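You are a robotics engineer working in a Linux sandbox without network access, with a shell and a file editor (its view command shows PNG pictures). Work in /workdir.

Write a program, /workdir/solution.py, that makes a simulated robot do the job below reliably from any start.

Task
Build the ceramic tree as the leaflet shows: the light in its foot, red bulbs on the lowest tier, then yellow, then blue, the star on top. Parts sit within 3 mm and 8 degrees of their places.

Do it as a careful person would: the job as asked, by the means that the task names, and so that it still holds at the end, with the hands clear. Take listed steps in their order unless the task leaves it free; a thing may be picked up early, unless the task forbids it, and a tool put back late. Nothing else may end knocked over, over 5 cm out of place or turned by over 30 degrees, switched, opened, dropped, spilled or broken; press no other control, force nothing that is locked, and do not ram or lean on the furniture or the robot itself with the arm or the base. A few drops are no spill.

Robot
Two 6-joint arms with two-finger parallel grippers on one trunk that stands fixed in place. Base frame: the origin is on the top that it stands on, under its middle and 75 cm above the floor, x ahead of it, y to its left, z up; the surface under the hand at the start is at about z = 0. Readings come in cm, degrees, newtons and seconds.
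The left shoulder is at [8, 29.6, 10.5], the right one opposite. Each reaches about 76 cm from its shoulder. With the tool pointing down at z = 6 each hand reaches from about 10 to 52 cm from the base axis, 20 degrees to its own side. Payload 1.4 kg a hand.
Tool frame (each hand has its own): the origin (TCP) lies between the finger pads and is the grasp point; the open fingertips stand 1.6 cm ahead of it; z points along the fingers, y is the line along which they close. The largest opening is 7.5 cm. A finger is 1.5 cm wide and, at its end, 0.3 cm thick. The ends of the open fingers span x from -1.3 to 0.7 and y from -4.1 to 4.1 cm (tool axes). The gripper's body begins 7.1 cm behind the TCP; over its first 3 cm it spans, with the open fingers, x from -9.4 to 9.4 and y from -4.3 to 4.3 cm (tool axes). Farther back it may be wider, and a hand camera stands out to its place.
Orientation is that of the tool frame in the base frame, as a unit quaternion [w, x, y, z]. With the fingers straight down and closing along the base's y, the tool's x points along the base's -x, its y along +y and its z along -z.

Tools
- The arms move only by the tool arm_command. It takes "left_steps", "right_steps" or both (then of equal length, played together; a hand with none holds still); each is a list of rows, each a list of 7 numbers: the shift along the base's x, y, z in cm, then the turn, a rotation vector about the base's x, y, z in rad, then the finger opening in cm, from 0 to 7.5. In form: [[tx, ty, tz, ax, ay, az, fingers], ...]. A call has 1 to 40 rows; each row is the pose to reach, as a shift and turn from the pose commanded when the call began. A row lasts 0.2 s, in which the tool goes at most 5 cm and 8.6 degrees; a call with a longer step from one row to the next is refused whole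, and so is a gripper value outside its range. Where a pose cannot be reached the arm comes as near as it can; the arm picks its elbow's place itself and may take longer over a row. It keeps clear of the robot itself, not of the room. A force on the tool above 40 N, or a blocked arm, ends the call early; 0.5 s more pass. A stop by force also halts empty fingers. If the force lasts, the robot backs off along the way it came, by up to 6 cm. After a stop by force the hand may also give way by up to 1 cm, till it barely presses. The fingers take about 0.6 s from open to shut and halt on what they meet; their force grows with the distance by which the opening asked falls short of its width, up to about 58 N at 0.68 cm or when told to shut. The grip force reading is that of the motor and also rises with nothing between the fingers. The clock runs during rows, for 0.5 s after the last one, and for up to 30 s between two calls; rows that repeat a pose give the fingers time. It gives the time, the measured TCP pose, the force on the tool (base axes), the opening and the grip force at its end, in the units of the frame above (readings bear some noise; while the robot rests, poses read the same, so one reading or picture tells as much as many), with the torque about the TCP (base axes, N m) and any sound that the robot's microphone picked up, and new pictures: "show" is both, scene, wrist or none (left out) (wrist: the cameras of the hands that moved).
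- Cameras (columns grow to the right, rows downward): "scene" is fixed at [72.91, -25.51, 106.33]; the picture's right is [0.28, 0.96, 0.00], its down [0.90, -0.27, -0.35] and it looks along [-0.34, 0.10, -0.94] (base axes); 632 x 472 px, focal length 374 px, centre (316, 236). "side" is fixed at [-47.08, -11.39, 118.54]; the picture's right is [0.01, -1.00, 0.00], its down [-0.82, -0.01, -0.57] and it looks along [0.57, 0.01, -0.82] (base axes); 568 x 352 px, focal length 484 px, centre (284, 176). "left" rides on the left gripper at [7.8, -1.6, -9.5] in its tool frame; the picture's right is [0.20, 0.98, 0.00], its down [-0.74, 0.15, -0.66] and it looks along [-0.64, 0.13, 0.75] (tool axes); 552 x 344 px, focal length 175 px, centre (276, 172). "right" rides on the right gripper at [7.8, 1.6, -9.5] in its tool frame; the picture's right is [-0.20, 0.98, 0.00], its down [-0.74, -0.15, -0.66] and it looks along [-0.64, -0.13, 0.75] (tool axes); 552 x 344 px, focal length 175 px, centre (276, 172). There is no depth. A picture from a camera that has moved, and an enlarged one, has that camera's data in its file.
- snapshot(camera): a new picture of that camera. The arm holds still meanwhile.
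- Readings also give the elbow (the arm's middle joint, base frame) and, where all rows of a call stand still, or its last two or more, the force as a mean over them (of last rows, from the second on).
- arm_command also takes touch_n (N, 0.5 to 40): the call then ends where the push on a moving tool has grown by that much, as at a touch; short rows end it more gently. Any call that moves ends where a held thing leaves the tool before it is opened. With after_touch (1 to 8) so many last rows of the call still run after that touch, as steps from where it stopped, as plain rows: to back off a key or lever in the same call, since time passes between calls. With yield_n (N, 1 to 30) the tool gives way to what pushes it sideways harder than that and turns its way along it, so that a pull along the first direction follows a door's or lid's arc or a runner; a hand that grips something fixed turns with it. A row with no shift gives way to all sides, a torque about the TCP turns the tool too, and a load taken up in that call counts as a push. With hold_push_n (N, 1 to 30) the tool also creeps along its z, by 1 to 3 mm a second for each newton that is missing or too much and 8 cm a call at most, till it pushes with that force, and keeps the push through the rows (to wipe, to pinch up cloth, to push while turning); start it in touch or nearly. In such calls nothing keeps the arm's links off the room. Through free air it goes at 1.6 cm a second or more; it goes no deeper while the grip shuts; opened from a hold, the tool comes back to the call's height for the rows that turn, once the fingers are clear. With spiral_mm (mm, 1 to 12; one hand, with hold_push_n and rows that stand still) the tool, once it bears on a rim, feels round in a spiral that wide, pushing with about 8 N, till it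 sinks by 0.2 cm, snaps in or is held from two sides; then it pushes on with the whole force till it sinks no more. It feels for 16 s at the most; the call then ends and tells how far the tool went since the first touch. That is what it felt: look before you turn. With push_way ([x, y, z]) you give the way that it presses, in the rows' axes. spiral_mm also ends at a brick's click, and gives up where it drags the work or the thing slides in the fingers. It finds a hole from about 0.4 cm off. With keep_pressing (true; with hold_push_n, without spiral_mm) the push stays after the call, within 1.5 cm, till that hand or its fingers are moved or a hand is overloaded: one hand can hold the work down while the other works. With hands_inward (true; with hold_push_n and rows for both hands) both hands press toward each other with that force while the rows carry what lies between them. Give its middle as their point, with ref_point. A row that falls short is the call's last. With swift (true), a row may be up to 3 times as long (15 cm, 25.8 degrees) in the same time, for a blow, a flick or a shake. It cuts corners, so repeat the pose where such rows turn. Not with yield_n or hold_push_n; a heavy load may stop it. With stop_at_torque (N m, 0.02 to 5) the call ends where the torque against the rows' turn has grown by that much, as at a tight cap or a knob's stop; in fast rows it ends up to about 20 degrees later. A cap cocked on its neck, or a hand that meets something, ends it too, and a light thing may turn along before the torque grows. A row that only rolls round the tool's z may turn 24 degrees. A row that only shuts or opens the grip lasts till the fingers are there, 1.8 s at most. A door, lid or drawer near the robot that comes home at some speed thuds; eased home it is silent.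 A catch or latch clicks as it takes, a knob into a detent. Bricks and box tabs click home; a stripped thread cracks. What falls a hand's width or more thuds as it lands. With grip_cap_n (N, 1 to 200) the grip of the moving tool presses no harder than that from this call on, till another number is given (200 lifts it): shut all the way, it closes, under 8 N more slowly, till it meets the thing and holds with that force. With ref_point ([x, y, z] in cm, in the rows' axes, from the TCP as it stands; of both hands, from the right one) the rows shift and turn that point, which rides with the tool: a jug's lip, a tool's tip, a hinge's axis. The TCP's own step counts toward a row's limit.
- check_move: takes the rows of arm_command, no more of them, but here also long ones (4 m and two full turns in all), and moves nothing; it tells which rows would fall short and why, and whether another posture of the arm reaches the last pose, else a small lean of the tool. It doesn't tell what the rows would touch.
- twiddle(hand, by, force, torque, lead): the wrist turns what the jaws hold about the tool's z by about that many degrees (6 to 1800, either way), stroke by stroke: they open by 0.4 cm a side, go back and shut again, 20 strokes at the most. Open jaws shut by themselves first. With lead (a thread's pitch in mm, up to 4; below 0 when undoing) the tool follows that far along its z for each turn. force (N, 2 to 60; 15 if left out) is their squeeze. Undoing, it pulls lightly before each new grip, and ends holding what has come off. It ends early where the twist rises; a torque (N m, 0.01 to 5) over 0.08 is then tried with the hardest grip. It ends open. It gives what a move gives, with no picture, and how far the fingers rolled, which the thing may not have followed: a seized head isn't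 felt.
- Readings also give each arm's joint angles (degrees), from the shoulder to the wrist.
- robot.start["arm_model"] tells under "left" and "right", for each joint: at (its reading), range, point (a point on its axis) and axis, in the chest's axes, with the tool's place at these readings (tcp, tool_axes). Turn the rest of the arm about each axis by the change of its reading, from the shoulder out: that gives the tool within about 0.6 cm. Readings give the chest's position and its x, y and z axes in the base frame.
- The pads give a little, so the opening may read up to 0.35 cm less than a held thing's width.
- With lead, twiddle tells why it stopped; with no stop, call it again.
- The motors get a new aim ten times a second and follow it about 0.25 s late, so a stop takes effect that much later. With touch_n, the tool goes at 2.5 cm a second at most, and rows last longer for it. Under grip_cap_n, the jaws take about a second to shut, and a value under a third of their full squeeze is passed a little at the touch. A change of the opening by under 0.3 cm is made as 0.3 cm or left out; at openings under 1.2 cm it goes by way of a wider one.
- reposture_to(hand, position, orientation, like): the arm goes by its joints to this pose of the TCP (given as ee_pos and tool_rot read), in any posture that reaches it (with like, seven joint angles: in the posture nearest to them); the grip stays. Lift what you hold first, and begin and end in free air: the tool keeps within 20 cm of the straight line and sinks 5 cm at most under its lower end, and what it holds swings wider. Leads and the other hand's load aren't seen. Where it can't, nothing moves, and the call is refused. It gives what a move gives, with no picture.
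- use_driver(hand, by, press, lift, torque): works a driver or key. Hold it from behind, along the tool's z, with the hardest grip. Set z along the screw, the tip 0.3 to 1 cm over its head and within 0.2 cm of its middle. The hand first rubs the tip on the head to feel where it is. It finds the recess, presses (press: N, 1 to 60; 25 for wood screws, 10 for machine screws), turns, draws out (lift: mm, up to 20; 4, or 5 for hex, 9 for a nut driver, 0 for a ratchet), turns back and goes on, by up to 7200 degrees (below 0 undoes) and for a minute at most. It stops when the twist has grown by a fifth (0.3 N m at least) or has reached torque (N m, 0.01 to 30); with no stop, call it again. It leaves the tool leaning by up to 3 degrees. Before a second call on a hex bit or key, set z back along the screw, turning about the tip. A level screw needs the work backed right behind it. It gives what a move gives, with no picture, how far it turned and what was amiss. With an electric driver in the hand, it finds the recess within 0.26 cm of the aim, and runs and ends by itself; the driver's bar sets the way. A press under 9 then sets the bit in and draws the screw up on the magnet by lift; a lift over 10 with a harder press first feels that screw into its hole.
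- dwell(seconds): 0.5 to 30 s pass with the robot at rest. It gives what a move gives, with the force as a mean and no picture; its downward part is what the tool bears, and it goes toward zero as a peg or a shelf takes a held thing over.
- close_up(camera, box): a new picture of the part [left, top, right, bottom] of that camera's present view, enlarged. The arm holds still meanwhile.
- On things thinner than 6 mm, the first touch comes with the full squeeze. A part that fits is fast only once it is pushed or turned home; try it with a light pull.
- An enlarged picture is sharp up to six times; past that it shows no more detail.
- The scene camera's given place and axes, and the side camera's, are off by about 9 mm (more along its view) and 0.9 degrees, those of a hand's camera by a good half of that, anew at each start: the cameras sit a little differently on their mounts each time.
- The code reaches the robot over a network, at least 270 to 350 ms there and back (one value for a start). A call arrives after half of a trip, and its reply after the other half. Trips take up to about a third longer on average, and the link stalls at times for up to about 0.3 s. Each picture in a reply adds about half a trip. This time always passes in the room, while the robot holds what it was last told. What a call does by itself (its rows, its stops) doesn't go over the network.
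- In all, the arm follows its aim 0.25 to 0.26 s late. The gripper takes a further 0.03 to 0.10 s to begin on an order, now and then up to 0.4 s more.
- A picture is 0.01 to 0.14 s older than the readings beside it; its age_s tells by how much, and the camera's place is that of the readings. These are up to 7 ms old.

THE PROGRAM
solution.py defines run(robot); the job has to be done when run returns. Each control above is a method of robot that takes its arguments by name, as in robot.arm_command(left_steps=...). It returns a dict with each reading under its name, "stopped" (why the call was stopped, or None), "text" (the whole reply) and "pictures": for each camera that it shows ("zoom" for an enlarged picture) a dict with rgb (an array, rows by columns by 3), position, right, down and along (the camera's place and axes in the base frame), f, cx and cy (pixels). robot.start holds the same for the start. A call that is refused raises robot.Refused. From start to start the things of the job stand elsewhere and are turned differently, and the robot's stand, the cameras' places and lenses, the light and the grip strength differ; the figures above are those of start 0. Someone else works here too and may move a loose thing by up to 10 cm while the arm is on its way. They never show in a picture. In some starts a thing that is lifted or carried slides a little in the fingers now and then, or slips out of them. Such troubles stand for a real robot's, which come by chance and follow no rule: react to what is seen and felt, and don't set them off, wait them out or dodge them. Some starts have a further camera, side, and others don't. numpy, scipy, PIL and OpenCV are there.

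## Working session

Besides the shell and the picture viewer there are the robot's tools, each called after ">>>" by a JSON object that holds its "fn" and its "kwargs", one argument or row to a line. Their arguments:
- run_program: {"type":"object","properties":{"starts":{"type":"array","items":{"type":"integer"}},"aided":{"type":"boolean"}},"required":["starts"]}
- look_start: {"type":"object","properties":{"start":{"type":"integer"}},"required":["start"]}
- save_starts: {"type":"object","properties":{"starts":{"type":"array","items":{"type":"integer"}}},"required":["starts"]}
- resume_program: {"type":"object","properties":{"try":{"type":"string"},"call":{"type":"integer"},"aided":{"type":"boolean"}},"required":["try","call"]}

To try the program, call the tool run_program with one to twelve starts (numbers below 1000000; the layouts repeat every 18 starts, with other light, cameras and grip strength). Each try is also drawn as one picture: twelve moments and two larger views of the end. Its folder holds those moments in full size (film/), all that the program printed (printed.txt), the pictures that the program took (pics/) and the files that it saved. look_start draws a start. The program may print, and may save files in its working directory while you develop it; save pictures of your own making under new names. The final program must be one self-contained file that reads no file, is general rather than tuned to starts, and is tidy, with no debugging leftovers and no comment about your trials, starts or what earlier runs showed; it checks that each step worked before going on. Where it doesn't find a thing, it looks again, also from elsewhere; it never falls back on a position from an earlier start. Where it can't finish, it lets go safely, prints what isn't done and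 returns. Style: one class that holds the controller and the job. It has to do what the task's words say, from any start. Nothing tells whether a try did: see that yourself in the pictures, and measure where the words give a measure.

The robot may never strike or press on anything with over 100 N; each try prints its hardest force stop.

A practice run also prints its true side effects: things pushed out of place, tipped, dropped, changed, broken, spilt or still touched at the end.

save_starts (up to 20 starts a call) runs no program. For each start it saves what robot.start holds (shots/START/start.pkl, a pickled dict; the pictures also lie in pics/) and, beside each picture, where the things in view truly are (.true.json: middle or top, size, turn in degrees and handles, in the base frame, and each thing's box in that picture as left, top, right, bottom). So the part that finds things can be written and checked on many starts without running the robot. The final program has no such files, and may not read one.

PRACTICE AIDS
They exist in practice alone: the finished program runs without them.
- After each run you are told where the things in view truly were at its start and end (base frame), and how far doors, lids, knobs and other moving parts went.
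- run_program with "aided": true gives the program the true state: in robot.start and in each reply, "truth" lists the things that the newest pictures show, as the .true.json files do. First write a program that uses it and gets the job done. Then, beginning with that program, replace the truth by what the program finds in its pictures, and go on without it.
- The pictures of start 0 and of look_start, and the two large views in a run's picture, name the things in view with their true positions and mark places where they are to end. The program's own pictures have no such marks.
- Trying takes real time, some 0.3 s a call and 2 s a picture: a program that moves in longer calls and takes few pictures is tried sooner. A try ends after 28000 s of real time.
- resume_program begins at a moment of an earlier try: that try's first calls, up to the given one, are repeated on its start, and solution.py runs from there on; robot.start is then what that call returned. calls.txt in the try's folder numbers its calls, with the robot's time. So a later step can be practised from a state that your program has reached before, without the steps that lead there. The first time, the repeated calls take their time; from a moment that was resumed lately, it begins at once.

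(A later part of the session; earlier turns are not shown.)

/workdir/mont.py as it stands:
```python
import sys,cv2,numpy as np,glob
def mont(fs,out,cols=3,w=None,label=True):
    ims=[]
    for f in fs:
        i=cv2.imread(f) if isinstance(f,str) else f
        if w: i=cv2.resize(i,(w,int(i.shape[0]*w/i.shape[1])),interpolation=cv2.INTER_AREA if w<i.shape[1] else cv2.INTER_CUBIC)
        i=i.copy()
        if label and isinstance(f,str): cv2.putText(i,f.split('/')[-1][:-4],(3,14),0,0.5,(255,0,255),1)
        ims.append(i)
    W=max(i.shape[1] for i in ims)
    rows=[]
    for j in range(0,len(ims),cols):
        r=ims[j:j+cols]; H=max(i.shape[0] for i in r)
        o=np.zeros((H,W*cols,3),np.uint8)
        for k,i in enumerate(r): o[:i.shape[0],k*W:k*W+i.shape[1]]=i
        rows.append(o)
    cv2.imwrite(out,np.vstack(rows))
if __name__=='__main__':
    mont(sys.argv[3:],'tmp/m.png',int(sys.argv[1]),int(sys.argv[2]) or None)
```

```bash
cd /workdir; cat dev/ov.py; cat dev/crop.py; cat dev/layouts.py; ls runs/011_start11; cat runs/011_start11/dbg.txt | cut -c1-220
```

```text
"""overlay: ov.py run cols width n..."""
import sys; sys.path.insert(0,'/workdir/dev'); sys.path.insert(0,'/workdir')
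from tree import *
import pickle,glob,json,os
from mont import mont
def rundir(r): return glob.glob('/workdir/runs/%03d_*'%int(r))[0]
def load(r):
    d=rundir(r); R=pickle.load(open(d+'/recs.pkl','rb')); files=sorted(glob.glob(d+'/pics/*.png'),key=lambda f:(int(os.path.basename(f).split('_')[0]),f))
    files=[f for f in files if not os.path.basename(f).startswith('000')]
    files=files[len(files)-len(R):] if len(files)>len(R) else files
    for rec,f in zip(R,files): rec['file']=f
    return {rec['n']:rec for rec in R}
def picture(rec): return dict(rec['pic'],rgb=cv2.imread(rec['file'])[...,::-1].copy())
def draw(rec,S=2,plain=False):
    p=picture(rec); im=cv2.resize(p['rgb'][...,::-1],None,fx=S,fy=S,interpolation=cv2.INTER_CUBIC)
    for kind,slot,pose,ok,share,*_ in ([] if plain else rec['fits']):
        solids=MODELS[kind].solids if kind!='hand' else fingers(rec['arms'][rec['cam']=='right'][2])+GRIPPER
        for u in outline(p,pose,solids,[]).pixels: cv2.circle(im,tuple(int(v) for v in (u*S-.5)*16),16,(255,255,0) if ok else (255,0,255),-1,cv2.LINE_AA,4)
    cv2.putText(im,str(rec['n']),(4,26),0,1,(255,255,255),2); return im
if __name__=='__main__':
    R=load(sys.argv[1]); mont([draw(R[abs(int(n))],plain=int(n)<0) for n in sys.argv[4:]],'/workdir/tmp/m.png',int(sys.argv[2]),int(sys.argv[3]))
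"""crop.py run kind half n... : enlarged crops about the held thing's origin"""
from ov import *
R=load(sys.argv[1]); ims=[]
for n in sys.argv[4:]:
    rec=R[abs(int(n))]; p=picture(rec); f=[f for f in rec['fits'] if f[0].startswith(sys.argv[2])][0]
    u=project(p,f[2][:3,3]); h=float(sys.argv[3])*p['f']/f[2][2,3]; S=230/h
    im=cv2.warpAffine(p['rgb'][...,::-1],np.float32([[S,0,230-S*(u[0]-.5)],[0,S,230-S*(u[1]-.5)]]),(460,460),flags=cv2.INTER_CUBIC)
    for kind,slot,pose,ok,*_ in rec['fits'] if int(n)>0 else []:
        for v in outline(p,pose,MODELS[kind].solids,[]).pixels: cv2.circle(im,tuple(int(a) for a in ((v-u)*S+230)*16),24,(255,255,0),-1,cv2.LINE_AA,4)
    cv2.putText(im,n,(4,26),0,1,(255,255,255),2); ims.append(im)
mont(ims,'/workdir/tmp/m.png',4,460)
import json,glob,cv2,numpy as np
def things(n):
    out={}
    for m in [k for k in glob.glob('/workdir/shots/*') if int(k.split('/')[-1])%18==n]:
        for f in glob.glob(m+'/pics/*.true.json'):
            for t in json.load(open(f))['things']:
                out[(t['name'],round(t['centre'][0]),round(t['centre'][1]))]=t
    return list(out.values())
if __name__=='__main__':
    S=3.3; ims=[]
    for n in range(18):
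        im=np.full((330,400,3),235,np.uint8); px=lambda x,y:(int(200-y*S*1.),int(290-x*S))
        for y in (30,-30): cv2.circle(im,px(6,y),10,(0,0,0),-1); cv2.circle(im,px(6,y),int(50*S),(190,190,190),1)
        cv2.circle(im,px(0,0),14,(90,90,90),-1)
        T=things(n)
        for t in T:
            nm=t['name']; c=(0,0,255) if 'red' in nm else (0,190,230) if 'yellow' in nm else (255,0,0) if 'blue' in nm else (30,60,120) if 'foot' in nm else (255,0,255) if 'light' in nm else (0,128,255) if 'star' in nm else (0,130,0)
            r=max(2,int(max(t['size'][:2])/2*S)) if 'bulb' not in nm else 2
            cv2.circle(im,px(*t['centre'][:2]),r,c,-1)
            if 'bulb' in nm and t['tilt']>5: cv2.circle(im,px(*t['centre'][:2]),6,c,1)
            if 'star' in nm:
                a=np.radians(t['yaw']+90); d=np.array([np.cos(a),np.sin(a)])*18
                cv2.line(im,px(*(np.array(t['centre'][:2])-d)),px(*(np.array(t['centre'][:2])+d)),c,1)
        cv2.putText(im,'%d (%d)'%(n,len(T)),(3,15),0,.5,(0,0,0),1); cv2.rectangle(im,(0,0),(399,329),(0,0,0)); ims.append(im)
    ims+= [np.zeros_like(ims[0])]*2
    cv2.imwrite('/workdir/tmp/lay.png',np.vstack([np.hstack(ims[i:i+5]) for i in range(0,20,5)]))
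calls.txt
ck_100.pkl
ck_124.pkl
ck_160.pkl
ck_184.pkl
ck_40.pkl
ck_64.pkl
dbg.txt
film
film.png
moves.pkl
pics
printed.txt
recs.pkl
solution.py
   1     3   route left [31.1 34.7 40.7] [ 10. -25.  75.  65.  -1.   0.] miss [-0.16  0.21  0.11]
   2     6   route right [ 25.6 -46.7  40.5] [-40. -25.  75.  66.   0.  -0.] miss [-0.12 -0.16 -0.1 ]
   3     8   pic scene f886 medium:0.98/1 !small:0.61/0 foot:0.92/0 light:0.92/0 star:1.00/0 yellow:0.77/0 red:0.92/0 red:1.00/0 board:1.00/8 0.2s +medium[ 59.  -25.7   0. ] +foot[ 40.3 -19.8   0. ] +light[ 51.9 -16.8  -
   4    10   pic scene f886 board:1.00/6 foot:0.92/3 medium:1.00/0 star:1.00/0 light:0.88/0 yellow:0.75/0 red:1.00/0 red:1.00/0 small:0.92/1 !red:0.42/0 0.2s +small[12.8  7.4  0. ]
   5    11   pic scene f886 board:1.00/5 foot:0.92/2 medium:0.98/0 light:0.88/0 red:0.92/0 red:1.00/0 0.1s
   6    12   pic scene f884 board:1.00/4 foot:0.92/2 small:0.93/1 star:1.00/0 yellow:0.83/0 red:0.92/0 red:1.00/0 blue:0.73/0 0.2s +blue[ 1.8 -8.2 -0. ]
   7    14   pic scene f886 board:1.00/4 foot:0.92/2 medium:0.99/0 light:0.88/0 red:0.92/0 red:1.00/0 !red:0.42/0 0.1s
   8    15   pic scene f886 board:1.00/4 foot:0.92/1 small:0.91/0 star:1.00/0 yellow:0.75/0 red:0.92/0 red:1.00/0 blue:0.73/0 !red:0.42/0 0.2s
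   9    17   pic scene f883 board:1.00/4 foot:0.91/2 medium:0.99/0 small:0.92/0 star:1.00/0 light:0.92/0 yellow:0.75/0 red:0.91/0 red:1.00/0 0.2s
  10    18   pic side f1547 board:1.00/3 foot:0.67/4 medium:0.99/2 light:0.85/0 red:0.69/0 large:1.00/0 0.1s +large[ 57.9 -48.9   0. ]
  11    19   pic side f1547 board:0.97/3 foot:0.92/1 small:0.96/1 light:0.92/0 red:0.92/0 yellow:0.85/0 blue:1.00/0 blue:1.00/0 0.2s +yellow[23.7 16.7 -0. ] +blue[32.9 14.2 -0. ] +blue[28.4 19.3 -0. ]
  12    20   pic side f1551 board:0.99/2 foot:0.76/0 red:0.85/0 blue:0.85/0 red:1.00/0 0.1s +red[ 27.1 -38.   -0. ]
  13    22   pic side f1547 small:0.97/0 yellow:0.67/0 0.0s
  14    22   pic side f1551  0.0s
  15    23   pic side f1551 small:0.97/0 blue:0.85/0 0.1s
  16    24   pic side f1547 large:1.00/1 !foot:0.44/0 medium:0.97/0 red:0.85/0 red:1.00/0 0.1s
  17    26   pic side f1551 board:1.00/1 large:1.00/0 foot:0.67/0 medium:1.00/0 light:0.92/0 red:0.92/0 blue:1.00/0 0.2s
  18    27   pic side f1547  0.0s
  19    31   route left [13.1 12.5 17.9] [-64. -29. 114.  72.  11.  24.] miss [-0.05  0.01  0.01]
  21    34   pic left f174 board:0.93/1 !foot:0.11/0 small:0.98/5 star:0.95/0 !light:0.27/0 !yellow:0.50/0 red:0.71/0 !red:0.36/0 blue:0.80/2 tip:0.83/0 yellow:0.75/0 yellow:0.82/0 red:0.75/0 0.2s +tip[36.7  4.2  0. ] +y
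  22    37   route left [ 31.6 -17.6  15.7] [-70.  39.  54.  52. -38. -43.] miss [ 0.12 -0.21  0.29]
  24    39   pic left f174 large:0.70/3 foot:0.92/7 medium:0.71/0 tip:0.91/2 light:0.85/0 red:0.94/0 0.1s
  25    43   route left [16.3 11.2 17.7] [-54. -17. 107.  79.  22.  64.] miss [ 0.02  0.15 -0.32]
  27    46   pic left f174 board:1.00/2 !large:0.28/0 foot:0.80/17 medium:0.64/3 small:0.99/6 tip:0.77/0 star:0.89/1 !light:0.58/0 red:0.93/0 red:0.83/0 !blue:0.57/0 red:0.93/0 yellow:0.78/1 yellow:0.92/0 !red:0.18/0 yel
  28    50   route left [31.3 34.3 40.7] [  9. -25.  75.  65.  -1.  -0.] miss [ 0.03 -0.15  0.07]
  29    53   route right [ 36.1 -21.6  18.5] [15. -4. 96. 63. -1.  0.] miss [-0.01  0.29  0.08]
  31    55   pic right f174 large:0.77/2 foot:0.91/2 medium:0.73/1 tip:0.81/2 red:0.92/0 yellow:1.00/0 light:0.84/0 0.1s +light[ 52.4 -18.   -0. ]
  32    59   route right [17.3  3.8 17.5] [ 68.  11.  82.  72. -19. -49.] miss [-0.03 -0.19  0.08]
  34    62   pic right f174 small:0.98/15 yellow:0.75/0 blue:0.92/0 blue:1.00/0 !yellow:0.60/0 !light:0.33/0 yellow:0.73/0 0.1s +yellow[32.9  7.9 -0. ] -yellow[33.   7.9 -0. ]
  36    68   route right [ 35.9 -18.6  17.7] [26.  7. 85. 80. 24. 69.] miss [ 0.05  0.2  -0.18]
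  38    71   pic right f174 large:0.75/0 foot:0.88/2 medium:0.77/1 light:0.64/0 !red:0.46/0 red:0.92/0 !red:0.50/4 !yellow:0.60/0 !blue:0.00/0 !red:0.54/0 red:0.67/0 blue:0.86/0 0.2s +red[ 31.2 -27.6  -0. ] +blue[ 21.4 -
  39    74   route right [ 38.6 -23.1  15. ] [ 12.   0. 100.  55.  -2.  -3.] miss [0.08 0.   0.11]
  40    75   pic right f397 foot:0.89/5 medium:1.00/0 light:0.97/1 red:0.95/0 0.1s +red[ 45.  -11.5  -0. ]
  40    75     leaflet [50.8 -3.7  0.3] yaw 43 tilt 0.8 seen 0 sd [1.49 0.64 0.46]
  40    75     medium tier [ 58.44 -27.81  -0.  ] yaw 45 tilt 0.1 seen 12 sd [0.21 0.2  0.12]
  40    75     foot [ 39.91 -21.19   0.01] yaw -45 tilt 0.1 seen 15 sd [0.7  0.1  0.15]
  40    75     star [20.73 -1.4   0.79] yaw 45 tilt 0.9 seen 6 sd [0.72 0.12 0.1 ]
  40    75     red bulb [ 22.79 -20.37   0.  ] yaw 0 tilt 0.8 seen 10 sd [0.1  0.12 0.11]
  40    75     board [20.67 -1.38  0.01] yaw -46 tilt 0.3 seen 12 sd [0.19 0.09 0.11]
  40    75     small tier [13.6   7.08 -0.02] yaw 20 tilt 0.1 seen 9 sd [0.21 0.1  0.09]
  40    75     blue bulb [ 1.96 -8.04  0.  ] yaw -0 tilt 0.4 seen 3 sd [0.1  0.11 0.09]
  40    75     large tier [ 57.36 -50.24  -0.  ] yaw 34 tilt 0.0 seen 5 sd [0.32 0.24 0.12]
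  40    75     yellow bulb [24.58 16.06  0.  ] yaw 0 tilt 0.3 seen 2 sd [0.1  0.13 0.11]
  40    75     blue bulb [33.69 13.41  0.  ] yaw -0 tilt 0.4 seen 3 sd [0.1  0.12 0.13]
  40    75     blue bulb [29.29 18.59  0.  ] yaw -0 tilt 0.2 seen 1 sd [0.1  0.13 0.12]
  40    75     red bulb [ 26.96 -38.79   0.  ] yaw 0 tilt 0.3 seen 3 sd [0.1  0.15 0.12]
  40    75     tip [36.61  3.01 -0.01] yaw 0 tilt 0.0 seen 3 sd [0.1  0.11 0.14]
  40    75     yellow bulb [27.3   1.83  0.  ] yaw -0 tilt 0.1 seen 1 sd [0.1  0.11 0.14]
  40    75     yellow bulb [ 48.2  -42.05   0.  ] yaw -0 tilt 0.1 seen 1 sd [0.1  0.18 0.19]
  40    75     light [ 51.73 -18.6    0.  ] yaw 0 tilt 0.0 seen 2 sd [0.1  0.13 0.17]
  40    75     yellow bulb [32.85  7.84 -0.  ] yaw -0 tilt 0.2 seen 0 sd [0.1  0.13 0.15]
  40    75     red bulb [ 31.1  -27.69  -0.  ] yaw -0 tilt 0.1 seen 0 sd [0.1  0.14 0.17]
  40    75     blue bulb [ 21.27 -31.94   0.6 ] yaw 73 tilt 88.0 seen 0 sd [4.96 0.11 0.14]
  40    75     red bulb [ 45.01 -11.54  -0.  ] yaw -0 tilt 0.3 seen 0 sd [0.1  0.13 0.16]
  40    75     left [-0.75  0.2  -0.29 -1.61 -0.97  1.95] sd [0.21 0.26 0.27 0.23 0.18 0.29] cam [ 0.13  0.34  0.62 -0.17 -0.28 -0.42]
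  40    75     right [-0.64  0.6  -0.14 -0.78  0.77  4.29] sd [0.24 0.33 0.37 0.25 0.2  0.25] cam [ 0.07  0.27  0.16  1.05  0.26 -0.56]
  40    75 CHECKPOINT 40
  40    75 PLAN light [ 51.7 -18.6   0. ] right tilt 22 cost 4.3 -> foot 0 [ 39.9 -21.2   3. ] 0.0s
  41    77   route right [ 51.5 -18.8   8.7] [15. 35. 67. 58. 11. 28.] miss [-0.02 -0.28  0.21]
  42    79   pic right f174 light:1.00/2 large:0.75/1 !foot:0.47/1 medium:0.97/1 yellow:0.75/0 0.1s
  43    80   slide [-0.18  0.32 -4.5 ] miss [ 0.03  0.07 -0.01] F [1. 0. 1.] w 4.59
  44    81   pic right f699 light:0.91/7 !medium:0.60/0 0.1s
  45    83   slide [-0.25 -0.   -1.92] miss [ 0.02  0.01 -0.03] F [0. 0. 1.] w 4.59
  46    83   pic right f699 light:0.88/2 !medium:0.47/0 0.1s
  47    85   slide [-0.12  0.02  0.03] miss [-0.2  -0.03 -0.54] F [1. 1. 1.] w 4.59
  48    86   pic right f699 light:0.88/2 !medium:0.38/0 0.1s
  49    87   slide [0.16 0.08 0.56] miss [-0.12  0.02 -0.05] F [-1. -0. -0.] w 4.59
  50    88   pic right f699 light:0.86/1 !medium:0.40/0 0.1s
  51    90   grip 0.0 -> 2.86 21.3
  52    94   slide [0. 0. 6.] miss [-0.05  0.04 -0.11] F [ 0.  0. -0.] w 2.86
  53    95   pic right f699 light:0.92/2 medium:0.98/1 0.1s
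  54    97   route right [ 39.6 -21.3  12.6] [ 15.   5. 100.  52.   0.   0.] miss [-0.1   0.    0.29]
  55    99   pic right f341 foot:0.88/2 light:0.94/0 large:1.00/2 medium:0.85/1 red:1.00/0 0.1s
  56   101   slide [ 0.2  -0.15 -3.94] miss [ 0.01 -0.03  0.08] F [-1. -1.  1.] w 2.86
  57   102   pic right f620 foot:0.88/1 light:0.88/0 medium:0.98/1 red:1.00/1 0.1s
  57   102   REL aligned [0.01 0.02 3.01] tilt [-0.12 -0.1 ] yaw -30.1 sd [0.04 0.02 0.04] host [ 39.8  -21.25   0.01] ht 0.1
  58   104   slide [-0.01 -0.   -0.86] miss [0.02 0.05 0.19] F [-0. -0.  1.] w 2.86
  59   105   pic right f699 foot:0.87/1 light:0.93/0 medium:0.98/0 0.1s
  59   105   REL down [-0.01  0.02  2.36] tilt [-0.05 -0.08] yaw -30.1 sd [0.04 0.02 0.04] host [ 39.8  -21.25   0.01] ht 0.1
  60   108   slide [ 0.   -0.02 -0.63] miss [ 0.06 -0.04  0.08] F [-1.  0.  1.] w 2.86
  61   109   pic right f699 foot:0.86/1 light:0.92/0 medium:1.00/0 0.1s
  61   109   REL down [-0.    0.01  1.85] tilt [-0.01  0.01] yaw -30.2 sd [0.04 0.02 0.03] host [ 39.8  -21.25   0.01] ht 0.1
  62   110   grip 3.6 -> 3.58 0.0
  63   112   slide [0.  0.  5.2] miss [ 0.17 -0.01 -0.11] F [-0. -0. -1.] w 3.58
  64   113   pic right f699 foot:0.81/0 0.1s
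  64   113   REL released [ 0. -0. -0.] tilt [-0. -0.] yaw -30.0 sd [0.15 0.15 0.3 ] host [ 39.79 -21.25   0.01] ht 0.1
  64   113 CHECKPOINT 64
  64   113 CHECKPOINT 64
  64   113 PLAN large tier [ 57.2 -50.3  -0. ] right tilt 38 cost 3.9 -> foot 0 [ 39.8 -21.3   4. ] 0.0s
  65   116   route right [ 56.9 -50.1  12.6] [-17.  46.  44.  59.  23.  33.] miss [-0.09 -0.17  0.49]
  66   117   pic right f174 large:0.97/2 0.0s
  67   118   slide [ 0.04  0.14 -4.85] miss [ 0.06  0.09 -0.53] F [ 3. -0.  1.] w 5.18
  68   120   pic right f286 large:0.96/5 0.0s
  69   121   slide [0.08 0.21 0.46] miss [-0.08 -0.04 -0.38] F [-1. -0. -1.] w 5.18
  70   122   pic right f282 large:0.96/1 0.0s
  71   123   slide [0.08 0.17 0.32] miss [ 0.37 -0.08  0.91] F [ 3. -1.  1.] w 5.18
  72   124   pic right f266 large:0.94/0 0.0s
  73   125   slide [-0.37  0.22 -0.93] miss [-0.13  0.07 -0.35] F [ 2. -1.  2.] w 5.18
  74   126   pic right f287 large:0.97/1 0.0s
  75   128   slide [0.15 0.1  0.33] miss [0.02 0.04 0.23] F [-1.  0. -1.] w 5.18
  76   129   pic right f281 large:0.96/0 0.0s
  77   130   slide [-0.05  0.05 -0.32] miss [ 0.06 -0.06  0.38] F [ 2. -1. -1.] w 5.18
  78   131   pic right f276 large:0.96/1 0.0s
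  79   132   slide [-0.1   0.13 -0.41] miss [0.07 0.   0.14] F [-1.  1. -0.] w 5.18
  80   133   pic right f278 large:0.98/1 0.0s
  81   134   slide [-0.07  0.17 -1.9 ] miss [0.13 0.05 0.29] F [ 3. -1.  1.] w 5.18
  82   135   pic right f287 large:0.88/1 0.0s
  83   137   grip 0.0 -> 3.56 33.2
  84   140   slide [0. 0. 6.] miss [-0.66  0.33 -1.05] F [-3.  0. -3.] w 3.56
  85   141   pic right f306 large:0.95/2 0.0s
  86   147   route right [ 30.1 -13.3  15.9] [ 30. -17. 115.  47. -11. -10.] miss [-0.18 -0.88 -0.03]
  87   148   pic right f174 large:0.91/0 foot:0.84/2 board:1.00/2 medium:0.78/0 small:0.96/0 star:0.76/0 yellow:1.00/0 blue:0.85/0 blue:0.85/0 yellow:1.00/0 0.2s
  88   151   route right [ 39.5 -21.6  16. ] [  7.  -3. 104.  49. -22. -31.] miss [0.08 0.07 0.18]
  89   153   pic right f227 large:0.88/0 board:1.00/1 !foot:0.00/0 medium:0.90/9 tip:0.67/0 blue:0.73/0 yellow:0.73/0 0.1s
  90   155   slide [-0.07 -0.27 -3.87] miss [-0.21  0.09 -0.31] F [ 1. -0. -2.] w 3.56
  91   156   pic right f291 large:0.87/0 board:1.00/7 medium:0.85/2 tip:0.74/0 0.1s
  92   158   slide [ 0.21 -0.08  0.24] miss [ 0.08 -0.02  0.06] F [-2. -0. -4.] w 3.56
  93   159   pic right f291 large:0.85/0 board:1.00/2 !foot:0.55/2 medium:0.82/3 tip:0.73/0 0.1s
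  93   159   REL aligned [-0.02  0.03  2.02] tilt [-0.09 -0.  ] yaw 0.0 sd [0.04 0.04 0.04] host [ 39.7  -21.4    0.02] ht 0.1
  94   161   slide [ 0.01 -0.04 -0.87] miss [ 0.05 -0.11  0.07] F [ 0. -0. -2.] w 3.56
  95   163   pic right f300 large:0.85/0 board:1.00/2 medium:0.83/2 tip:0.76/0 0.1s
  95   163   REL down [0.01 0.03 1.32] tilt [-0.25 -0.25] yaw 0.0 sd [0.04 0.04 0.04] host [ 39.71 -21.4    0.02] ht 0.1
  96   165   slide [ 0.01 -0.01 -1.29] miss [ 0.12 -0.09  0.22] F [-0. -0. -3.] w 3.56
  97   166   pic right f300 large:0.84/0 board:1.00/1 medium:0.84/3 tip:0.79/0 0.1s
  97   166   REL down [0.09 0.08 0.36] tilt [-0.63 -0.56] yaw 0.2 sd [0.04 0.04 0.04] host [ 39.71 -21.4    0.02] ht 0.1
  98   168   grip 4.18 -> 4.17 0.2
  99   169   slide [0.  0.  3.3] miss [0.69 0.26 1.02] F [-0. -0. -1.] w 4.17
 100   170   pic right f202 large:1.00/0 board:1.00/2 medium:0.87/1 tip:0.82/0 blue:0.73/0 yellow:0.94/0 0.1s
 100   170   REL released [ 0.09 -0.05  0.04] tilt [-0.35  0.39] yaw -0.2 sd [0.08 0.06 0.08] host [ 39.71 -21.4    0.01] ht 0.1
 100   170 CHECKPOINT 100
 100   170 CHECKPOINT 100
 100   171 PLAN red bulb [ 26.7 -39.    0. ] right tilt 7 cost 3.4 -> large tier 1 [ 32.6 -21.4   4.9] 0.2s
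 101   173   route right [ 26.5 -38.5   8.9] [-19.  -9. 120.  64.  -6. -49.] miss [-0.22  0.41  0.23]
 102   174   pic right f174 red:0.67/0 board:1.00/3 large:0.83/1 foot:0.82/2 tip:0.64/0 !red:0.53/0 blue:1.00/0 blue:0.71/0 yellow:0.86/0 red:0.92/0 !blue:0.00/0 red:0.93/0 blue:0.93/0 0.3s +red[ 22.7 -20.4  -0. ] +blue[
 103   175   slide [ 0.33 -0.37 -3.53] miss [ 0.05 -0.01  0.2 ] F [-0. -1.  0.] w 2.86
 104   176   pic right f699 red:1.00/3 0.0s
 105   177   slide [-0.02 -0.12 -0.24] miss [ 0.05 -0.03  0.08] F [-0.  1.  0.] w 2.86
 106   178   pic right f699 red:1.00/1 0.0s
 107   179   slide [ 0.02 -0.01 -2.88] miss [ 0.09  0.05 -0.08] F [ 0. -1.  1.] w 2.86
 108   180   pic right f699 red:0.96/1 0.0s
 109   182   grip 0.0 -> 1.09 21.9
 110   184   slide [0. 0. 6.] miss [ 0.05 -0.02 -0.07] F [ 0.  0. -0.] w 1.09
 111   185   pic right f699 red:1.00/1 foot:0.95/1 0.0s
 112   188   route right [ 32.6 -21.5  12.3] [ 17.   3. 101.  68.   3.  17.] miss [ 0.04  0.04 -0.05]
 113   190   pic right f337 large:0.97/4 red:1.00/0 board:1.00/1 foot:0.97/2 yellow:1.00/0 red:0.65/1 red:0.64/0 0.1s
 114   192   slide [-0.02  0.18 -3.63] miss [ 0.06 -0.02 -0.04] F [-0. -1.  1.] w 1.09
 115   193   pic right f536 large:0.93/1 red:1.00/0 foot:1.00/1 red:1.00/2 0.1s
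 116   195   slide [-0.06  0.07  0.06] miss [ 0.02 -0.02  0.1 ] F [-0. -1. -1.] w 1.09
 117   196   pic right f536 large:0.92/0 red:1.00/0 foot:1.00/1 red:0.95/1 0.1s
 117   196   REL aligned [ 0.   -0.05  1.54] tilt [0.07 0.04] yaw -45.0 sd [0.05 0.03 0.07] host [ 39.77 -21.52   3.96] ht 0.2
 118   198   slide [-0.04  0.03 -0.92] miss [0.07 0.02 0.01] F [-0.  0.  0.] w 1.09
 119   200   pic right f588 large:0.83/1 red:1.00/0 foot:1.00/0 red:1.00/1 0.1s
 119   200   REL down [ 0.06 -0.05  0.62] tilt [-0.07  0.1 ] yaw -44.9 sd [0.05 0.03 0.07] host [ 39.76 -21.52   3.96] ht 0.2
 120   202   slide [-0.08 -0.   -0.59] miss [ 0.1  -0.03  0.03] F [ 1. -0.  0.] w 1.09
 121   203   pic right f611 large:0.72/0 red:1.00/0 foot:1.00/1 red:1.00/0 0.1s
 121   203   REL down [ 0.07 -0.08  0.03] tilt [ 0.04 -0.03] yaw -44.9 sd [0.05 0.03 0.07] host [ 39.76 -21.51   3.96] ht 0.2
 122   204   grip 1.7999999999999998 -> 1.79 0.1
 123   207   slide [0.   0.   4.38] miss [-0.05  0.09 -0.12] F [ 0. -0. -0.] w 1.79
 124   208   pic right f699 red:1.00/1 large:0.95/0 foot:1.00/0 red:1.00/1 0.1s
 124   208   REL released [ 0.04 -0.04 -0.17] tilt [-0.18  0.13] yaw -45.0 sd [0.08 0.04 0.16] host [ 39.75 -21.51   3.96] ht 0.2
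 124   208 CHECKPOINT 124
 124   208 PLAN red bulb [ 44.8 -11.8  -0. ] right tilt 15 cost 3.4 -> large tier 3 [ 46.9 -21.5   4.8] 0.2s
 125   210   route right [ 44.7 -12.    8.6] [25. 30. 74. 60. -1. -5.] miss [-0.01 -0.1  -0.08]
 126   211   pic right f174 red:0.83/0 large:1.00/2 medium:0.90/0 tip:0.81/1 yellow:1.00/1 0.1s
 127   213   slide [ 0.03  0.11 -3.23] miss [0.05 0.04 0.31] F [1. 0. 1.] w 2.77
 128   214   pic right f699 red:1.00/1 large:0.99/0 0.1s
 129   215   slide [-0.   -0.06 -0.34] miss [ 0.1  -0.1   0.13] F [-0. -1.  1.] w 2.77
 130   216   pic right f699 red:1.00/7 large:0.99/0 0.1s
 131   217   slide [ 0.02 -0.03 -0.18] miss [-0.   -0.02 -0.17] F [-2. -1.  1.] w 2.77
 132   218   pic right f699 red:1.00/1 large:0.99/0 0.1s
 133   220   slide [ 0.09  0.02 -2.68] miss [ 0.02 -0.08 -0.01] F [0. 0. 1.] w 2.77
 134   221   pic right f699 red:1.00/1 large:0.99/0 0.1s
 135   223   grip 0.0 -> 1.09 23.0
 136   226   slide [0. 0. 6.] miss [-0.07 -0.12 -0.52] F [-1. -1. -1.] w 1.09
 137   227   pic right f699 red:1.00/1 0.0s
 138   230   route right [ 46.8 -21.5  12.5] [12. 28. 68. 68.  3. 11.] miss [ 0.04 -0.06  0.09]
 139   231   pic right f319 large:0.97/3 red:1.00/0 medium:0.97/1 0.1s
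 140   233   slide [-0.01 -0.08 -3.72] miss [-0.08  0.08 -0.05] F [1. 0. 0.] w 1.09
 141   235   pic right f532 large:0.93/1 red:1.00/0 medium:0.98/0 0.1s
 142   237   slide [ 0.03 -0.11  0.06] miss [ 0.09  0.09 -0.04] F [ 1.  1. -1.] w 1.09
 143   238   pic right f523 large:0.94/0 red:1.00/0 medium:0.97/0 0.1s
 144   239   slide [-0.12 -0.01  0.05] miss [0.17 0.04 0.09] F [-0.  0.  0.] w 1.09
 145   241   pic right f513 large:0.96/1 red:1.00/0 medium:0.94/0 0.1s
 146   243   slide [-0.17 -0.01 -0.08] miss [-0.28 -0.15 -0.06] F [-0.  0.  0.] w 1.09
 147   245   pic right f546 large:0.90/1 red:1.00/0 medium:0.97/0 0.1s
 148   247   slide [0.26 0.14 0.05] miss [0.2  0.12 0.15] F [-2. -0. -0.] w 1.09
 149   248   pic right f513 large:0.98/7 red:1.00/0 medium:0.95/2 0.1s
 150   250   slide [-0.24  0.03 -0.16] miss [-0.12 -0.12  0.01] F [2. 0. 0.] w 1.09
 151   251   pic right f533 large:0.93/1 red:1.00/0 medium:0.98/0 0.1s
 152   253   slide [ 0.11  0.1  -0.01] miss [-0.03 -0.02  0.05] F [ 1.  0. -0.] w 1.09
 153   255   pic right f530 large:0.91/2 red:1.00/0 medium:0.98/2 0.1s
 153   255   REL aligned [-0.05  0.02  1.47] tilt [ 0.14 -0.2 ] yaw -44.9 sd [0.06 0.03 0.06] host [ 39.72 -21.51   4.  ] ht 0.0
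 154   257   slide [ 0.04  0.03 -0.85] miss [0.27 0.09 0.35] F [1. 1. 0.] w 1.09
 155   258   pic right f558 large:0.91/0 red:1.00/0 medium:0.97/0 0.1s
 155   258   REL down [ 0.28 -0.17  0.97] tilt [-0.47  0.21] yaw 45.0 sd [0.06 0.03 0.06] host [ 39.72 -21.51   4.  ] ht 0.0
 156   261   slide [-0.29 -0.07 -0.94] miss [0.37 0.1  0.79] F [1. 0. 4.] w 1.09
 157   263   pic right f554 large:0.89/0 red:1.00/0 medium:0.86/0 0.1s
 157   263   REL down [ 0.44 -0.27  0.86] tilt [-1.78  1.05] yaw 45.0 sd [0.06 0.03 0.06] host [ 39.72 -21.51   4.  ] ht 0.0
 158   265   grip 1.7999999999999998 -> 1.79 0.0
 159   267   slide [0.   0.   4.38] miss [0.15 0.02 0.27] F [-1. -0. -2.] w 1.79
 160   268   pic right f699 !red:0.08/4 !red:0.12/1 large:0.98/0 medium:0.94/0 0.1s
 160   268   REL released [-0.  0.  0.] tilt [0. 0.] yaw 45.0 sd [0.15 0.15 0.3 ] host [ 39.72 -21.51   4.  ] ht 0.0
 160   268 CHECKPOINT 160
 160   268 PLAN red bulb [ 22.6 -20.3  -0. ] right tilt 15 cost 3.7 -> large tier 0 [ 39.7 -14.4   4.8] 0.1s
 161   271   route right [ 22.6 -20.3   8.9] [ 30. -22. 130.  59.   7.  29.] miss [0.04 0.05 0.19]
 162   272   pic right f174 red:1.00/0 board:1.00/8 large:0.71/0 foot:0.89/1 tip:0.78/0 star:0.91/3 blue:0.91/1 red:0.80/0 !yellow:0.55/1 yellow:0.71/0 red:0.92/0 blue:0.93/0 0.2s
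 163   273   slide [ 0.01 -0.03 -3.35] miss [-0.05  0.07  0.04] F [-0. -0.  0.] w 2.77
 164   274   pic right f699 red:1.00/1 !board:0.60/1 0.1s
 165   276   slide [ 0.09 -0.08 -2.82] miss [ 0.11 -0.04 -0.03] F [1. 0. 0.] w 2.77
 166   277   pic right f699 red:0.97/3 board:0.82/1 0.1s
 167   279   grip 0.0 -> 1.06 23.7
 168   282   slide [0. 0. 6.] miss [-0.01 -0.06 -0.01] F [ 0. -0. -1.] w 1.06
 169   283   pic right f699 red:1.00/1 board:1.00/2 large:0.88/0 foot:0.89/1 red:1.00/1 0.1s
 170   287   route right [ 39.6 -14.3  12.5] [ 25.  17.  84.  64.  -5. -19.] miss [-0.01  0.02  0.11]
 171   288   pic right f300 large:0.89/1 red:1.00/0 board:0.88/2 medium:0.96/1 tip:0.81/0 yellow:1.00/0 !red:0.21/1 0.2s
 172   290   slide [ 0.09 -0.19 -3.77] miss [ 0.02 -0.01  0.11] F [-1.  1.  1.] w 1.06
 173   292   pic right f477 large:0.92/1 red:1.00/0 !board:0.45/0 tip:0.92/0 0.1s
 174   294   slide [ 0.05 -0.11 -0.18] miss [ 0.01 -0.01 -0.01] F [-2. -1. -1.] w 1.06
 175   295   pic right f485 large:0.90/1 red:1.00/0 !board:0.36/0 0.1s
 176   297   slide [ 0.05 -0.06  0.02] miss [ 0.09  0.01 -0.12] F [-0.  0. -0.] w 1.06
 177   298   pic right f481 large:0.89/0 red:1.00/0 !board:0.27/0 0.1s
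 177   298   REL aligned [0.04 0.02 1.3 ] tilt [ 0.06 -0.15] yaw -0.1 sd [0.05 0.03 0.06] host [ 39.73 -21.49   4.  ] ht 0.0
 178   301   slide [-0.02 -0.04 -0.68] miss [ 0.02 -0.1   0.2 ] F [1. 1. 4.] w 1.06
 179   302   pic right f536 large:0.84/0 red:1.00/0 0.1s
 179   302   REL down [-0.07 -0.    0.85] tilt [0.02 0.07] yaw -0.1 sd [0.05 0.03 0.06] host [ 39.73 -21.48   4.  ] ht 0.0
 180   305   slide [ 0.05  0.05 -0.82] miss [0.02 0.03 0.49] F [1. 1. 5.] w 1.06
 181   307   pic right f542 large:0.70/11 red:0.96/0 0.1s
 181   307   REL down [0.09 0.02 0.66] tilt [-0.49 -0.15] yaw -0.1 sd [0.06 0.03 0.06] host [ 39.72 -21.49   4.  ] ht 0.0
 182   309    TEXT heard: thud
 182   309   grip 1.7999999999999998 -> 1.76 0.1
 183   310   slide [0.   0.   4.38] miss [-0.09 -0.05 -0.45] F [ 1.  1. -1.] w 1.76
 184   311   pic right f699 !red:0.35/5 !red:0.18/6 large:0.93/1 0.1s
 184   311   REL released [-0. -0.  0.] tilt [0. 0.] yaw 0.0 sd [0.15 0.15 0.3 ] host [ 39.73 -21.48   4.  ] ht 0.0
 184   311 CHECKPOINT 184
 184   311 PLAN red bulb [ 30.8 -27.9  -0. ] right tilt 7 cost 3.9 -> large tier 2 [ 39.7 -28.6   4.8] 0.1s
 185   315   route right [ 30.9 -27.9   8.9] [  2.  -3. 115.  62.   7.  46.] miss [ 0.04 -0.02  0.27]
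 186   317   pic right f174 red:0.67/1 large:0.91/1 foot:0.94/2 medium:0.69/1 red:1.00/1 !red:0.17/0 blue:0.87/0 0.1s
 187   318   slide [ 0.07  0.04 -3.43] miss [0.03 0.04 0.07] F [-1.  0.  1.] w 2.77
 188   319   pic right f699 red:1.00/1 0.0s
 189   320   slide [-0.04  0.03 -2.87] miss [-0.1  -0.    0.12] F [-0. -1. -0.] w 2.77
 190   321   pic right f699 red:0.99/1 0.0s
 191   322   slide [ 0.08  0.12 -0.12] miss [ 0.07 -0.03 -0.1 ] F [0. 0. 1.] w 2.77
 192   323   pic right f699 red:0.93/2 0.0s
 193   324   slide [-0.11  0.11  0.12] miss [-0.06  0.17 -0.05] F [ 0. -1.  0.] w 2.77
 194   325   pic right f699 red:0.97/0 0.0s
 195   327   grip 0.0 -> 1.06 22.9
 196   329   slide [0. 0. 6.] miss [ 0.07 -0.02 -0.05] F [ 0. -0. -0.] w 1.06
 197   331   pic right f699 red:1.00/3 large:0.92/2 0.1s
 198   333   route right [ 39.8 -28.6  12.7] [-1. 15. 86. 76.  8. 74.] miss [ 0.06 -0.06  0.16]
 199   335   pic right f347 large:0.89/2 red:1.00/0 medium:0.96/1 yellow:1.00/0 red:0.64/0 0.1s +red[ 42.  -32.6   0.6]
 200   337   slide [-0.03  0.15 -3.81] miss [-0.09  0.22 -0.06] F [ 1. -0.  0.] w 1.06
 201   338   pic right f589 large:1.00/1 red:0.97/0 yellow:1.00/0 red:0.91/2 0.1s
 202   339   slide [0.06 0.1  0.06] miss [-0.07 -0.1   0.02] F [-1. -1. -0.] w 1.06
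 203   340   pic right f564 large:1.00/2 red:0.96/0 yellow:1.00/0 red:0.93/0 0.1s
 204   342   slide [0.06 0.22 0.02] miss [0.1  0.02 0.01] F [-2. -0. -1.] w 1.06
 205   343   pic right f574 large:0.98/0 red:1.00/0 yellow:1.00/0 red:0.94/0 0.1s
 206   345   slide [-0.1   0.18 -0.03] miss [ 0.15 -0.11  0.04] F [-1.  1. -1.] w 1.06
 207   346   pic right f562 large:0.99/0 red:0.96/0 yellow:0.89/0 red:0.94/0 0.1s
 208   348   slide [-0.15  0.32 -0.03] miss [ 0.18 -0.15 -0.02] F [1. 0. 1.] w 1.06
 209   349   pic right f561 large:0.99/0 red:0.96/0 yellow:0.95/0 red:0.94/0 0.1s
 210   351   slide [-0.16  0.37  0.02] miss [-0.06 -0.04  0.04] F [ 0. -0. -1.] w 1.06
 211   353   pic right f567 large:0.99/1 red:0.93/0 yellow:0.84/0 red:0.91/0 0.1s
 212   354   slide [ 0.08  0.29 -0.05] miss [-0.05 -0.14  0.03] F [ 0.  0. -0.] w 1.06
 213   355   pic right f562 large:0.99/1 red:0.93/0 yellow:0.95/0 red:0.88/0 0.1s
 213   355 Traceback (most recent call last):
  File "/workdir/dev/harness.py", line 84, in session
    body(D)
    ~~~~^^^
  File "solution.py", line 8, in body
    if not D.mount(kind,host): break
           ~~~~~~~^^^^^^^^^^^
  File "/workdir/dev/tree.py", line 1369, in mount
    self.put(leg.arm, leg.station)
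    ~~~~~~~~^^^^^^^^^^^^^^^^^^^^^^
  File "/workdir/dev/tree.py", line 1339, in put
    self.steer(arm, lambda: tool_at(depth + 0.35, angle), targets, points, 0.06)
    ~~~~~~~~~~^^^^^^^^^^^^^^^^^^^^^^^^^^^^^^^^^^^^^^^^^^^^^^^^^^^^^^^^^^^^^^^^^^
  File "/workdir/dev/tree.py", line 1277, in steer
    raise RuntimeError(f'the {arm.name} arm does not come to its aim')
RuntimeError: the right arm does not come to its aim

 213   355 END robot time 343 clock 288
```

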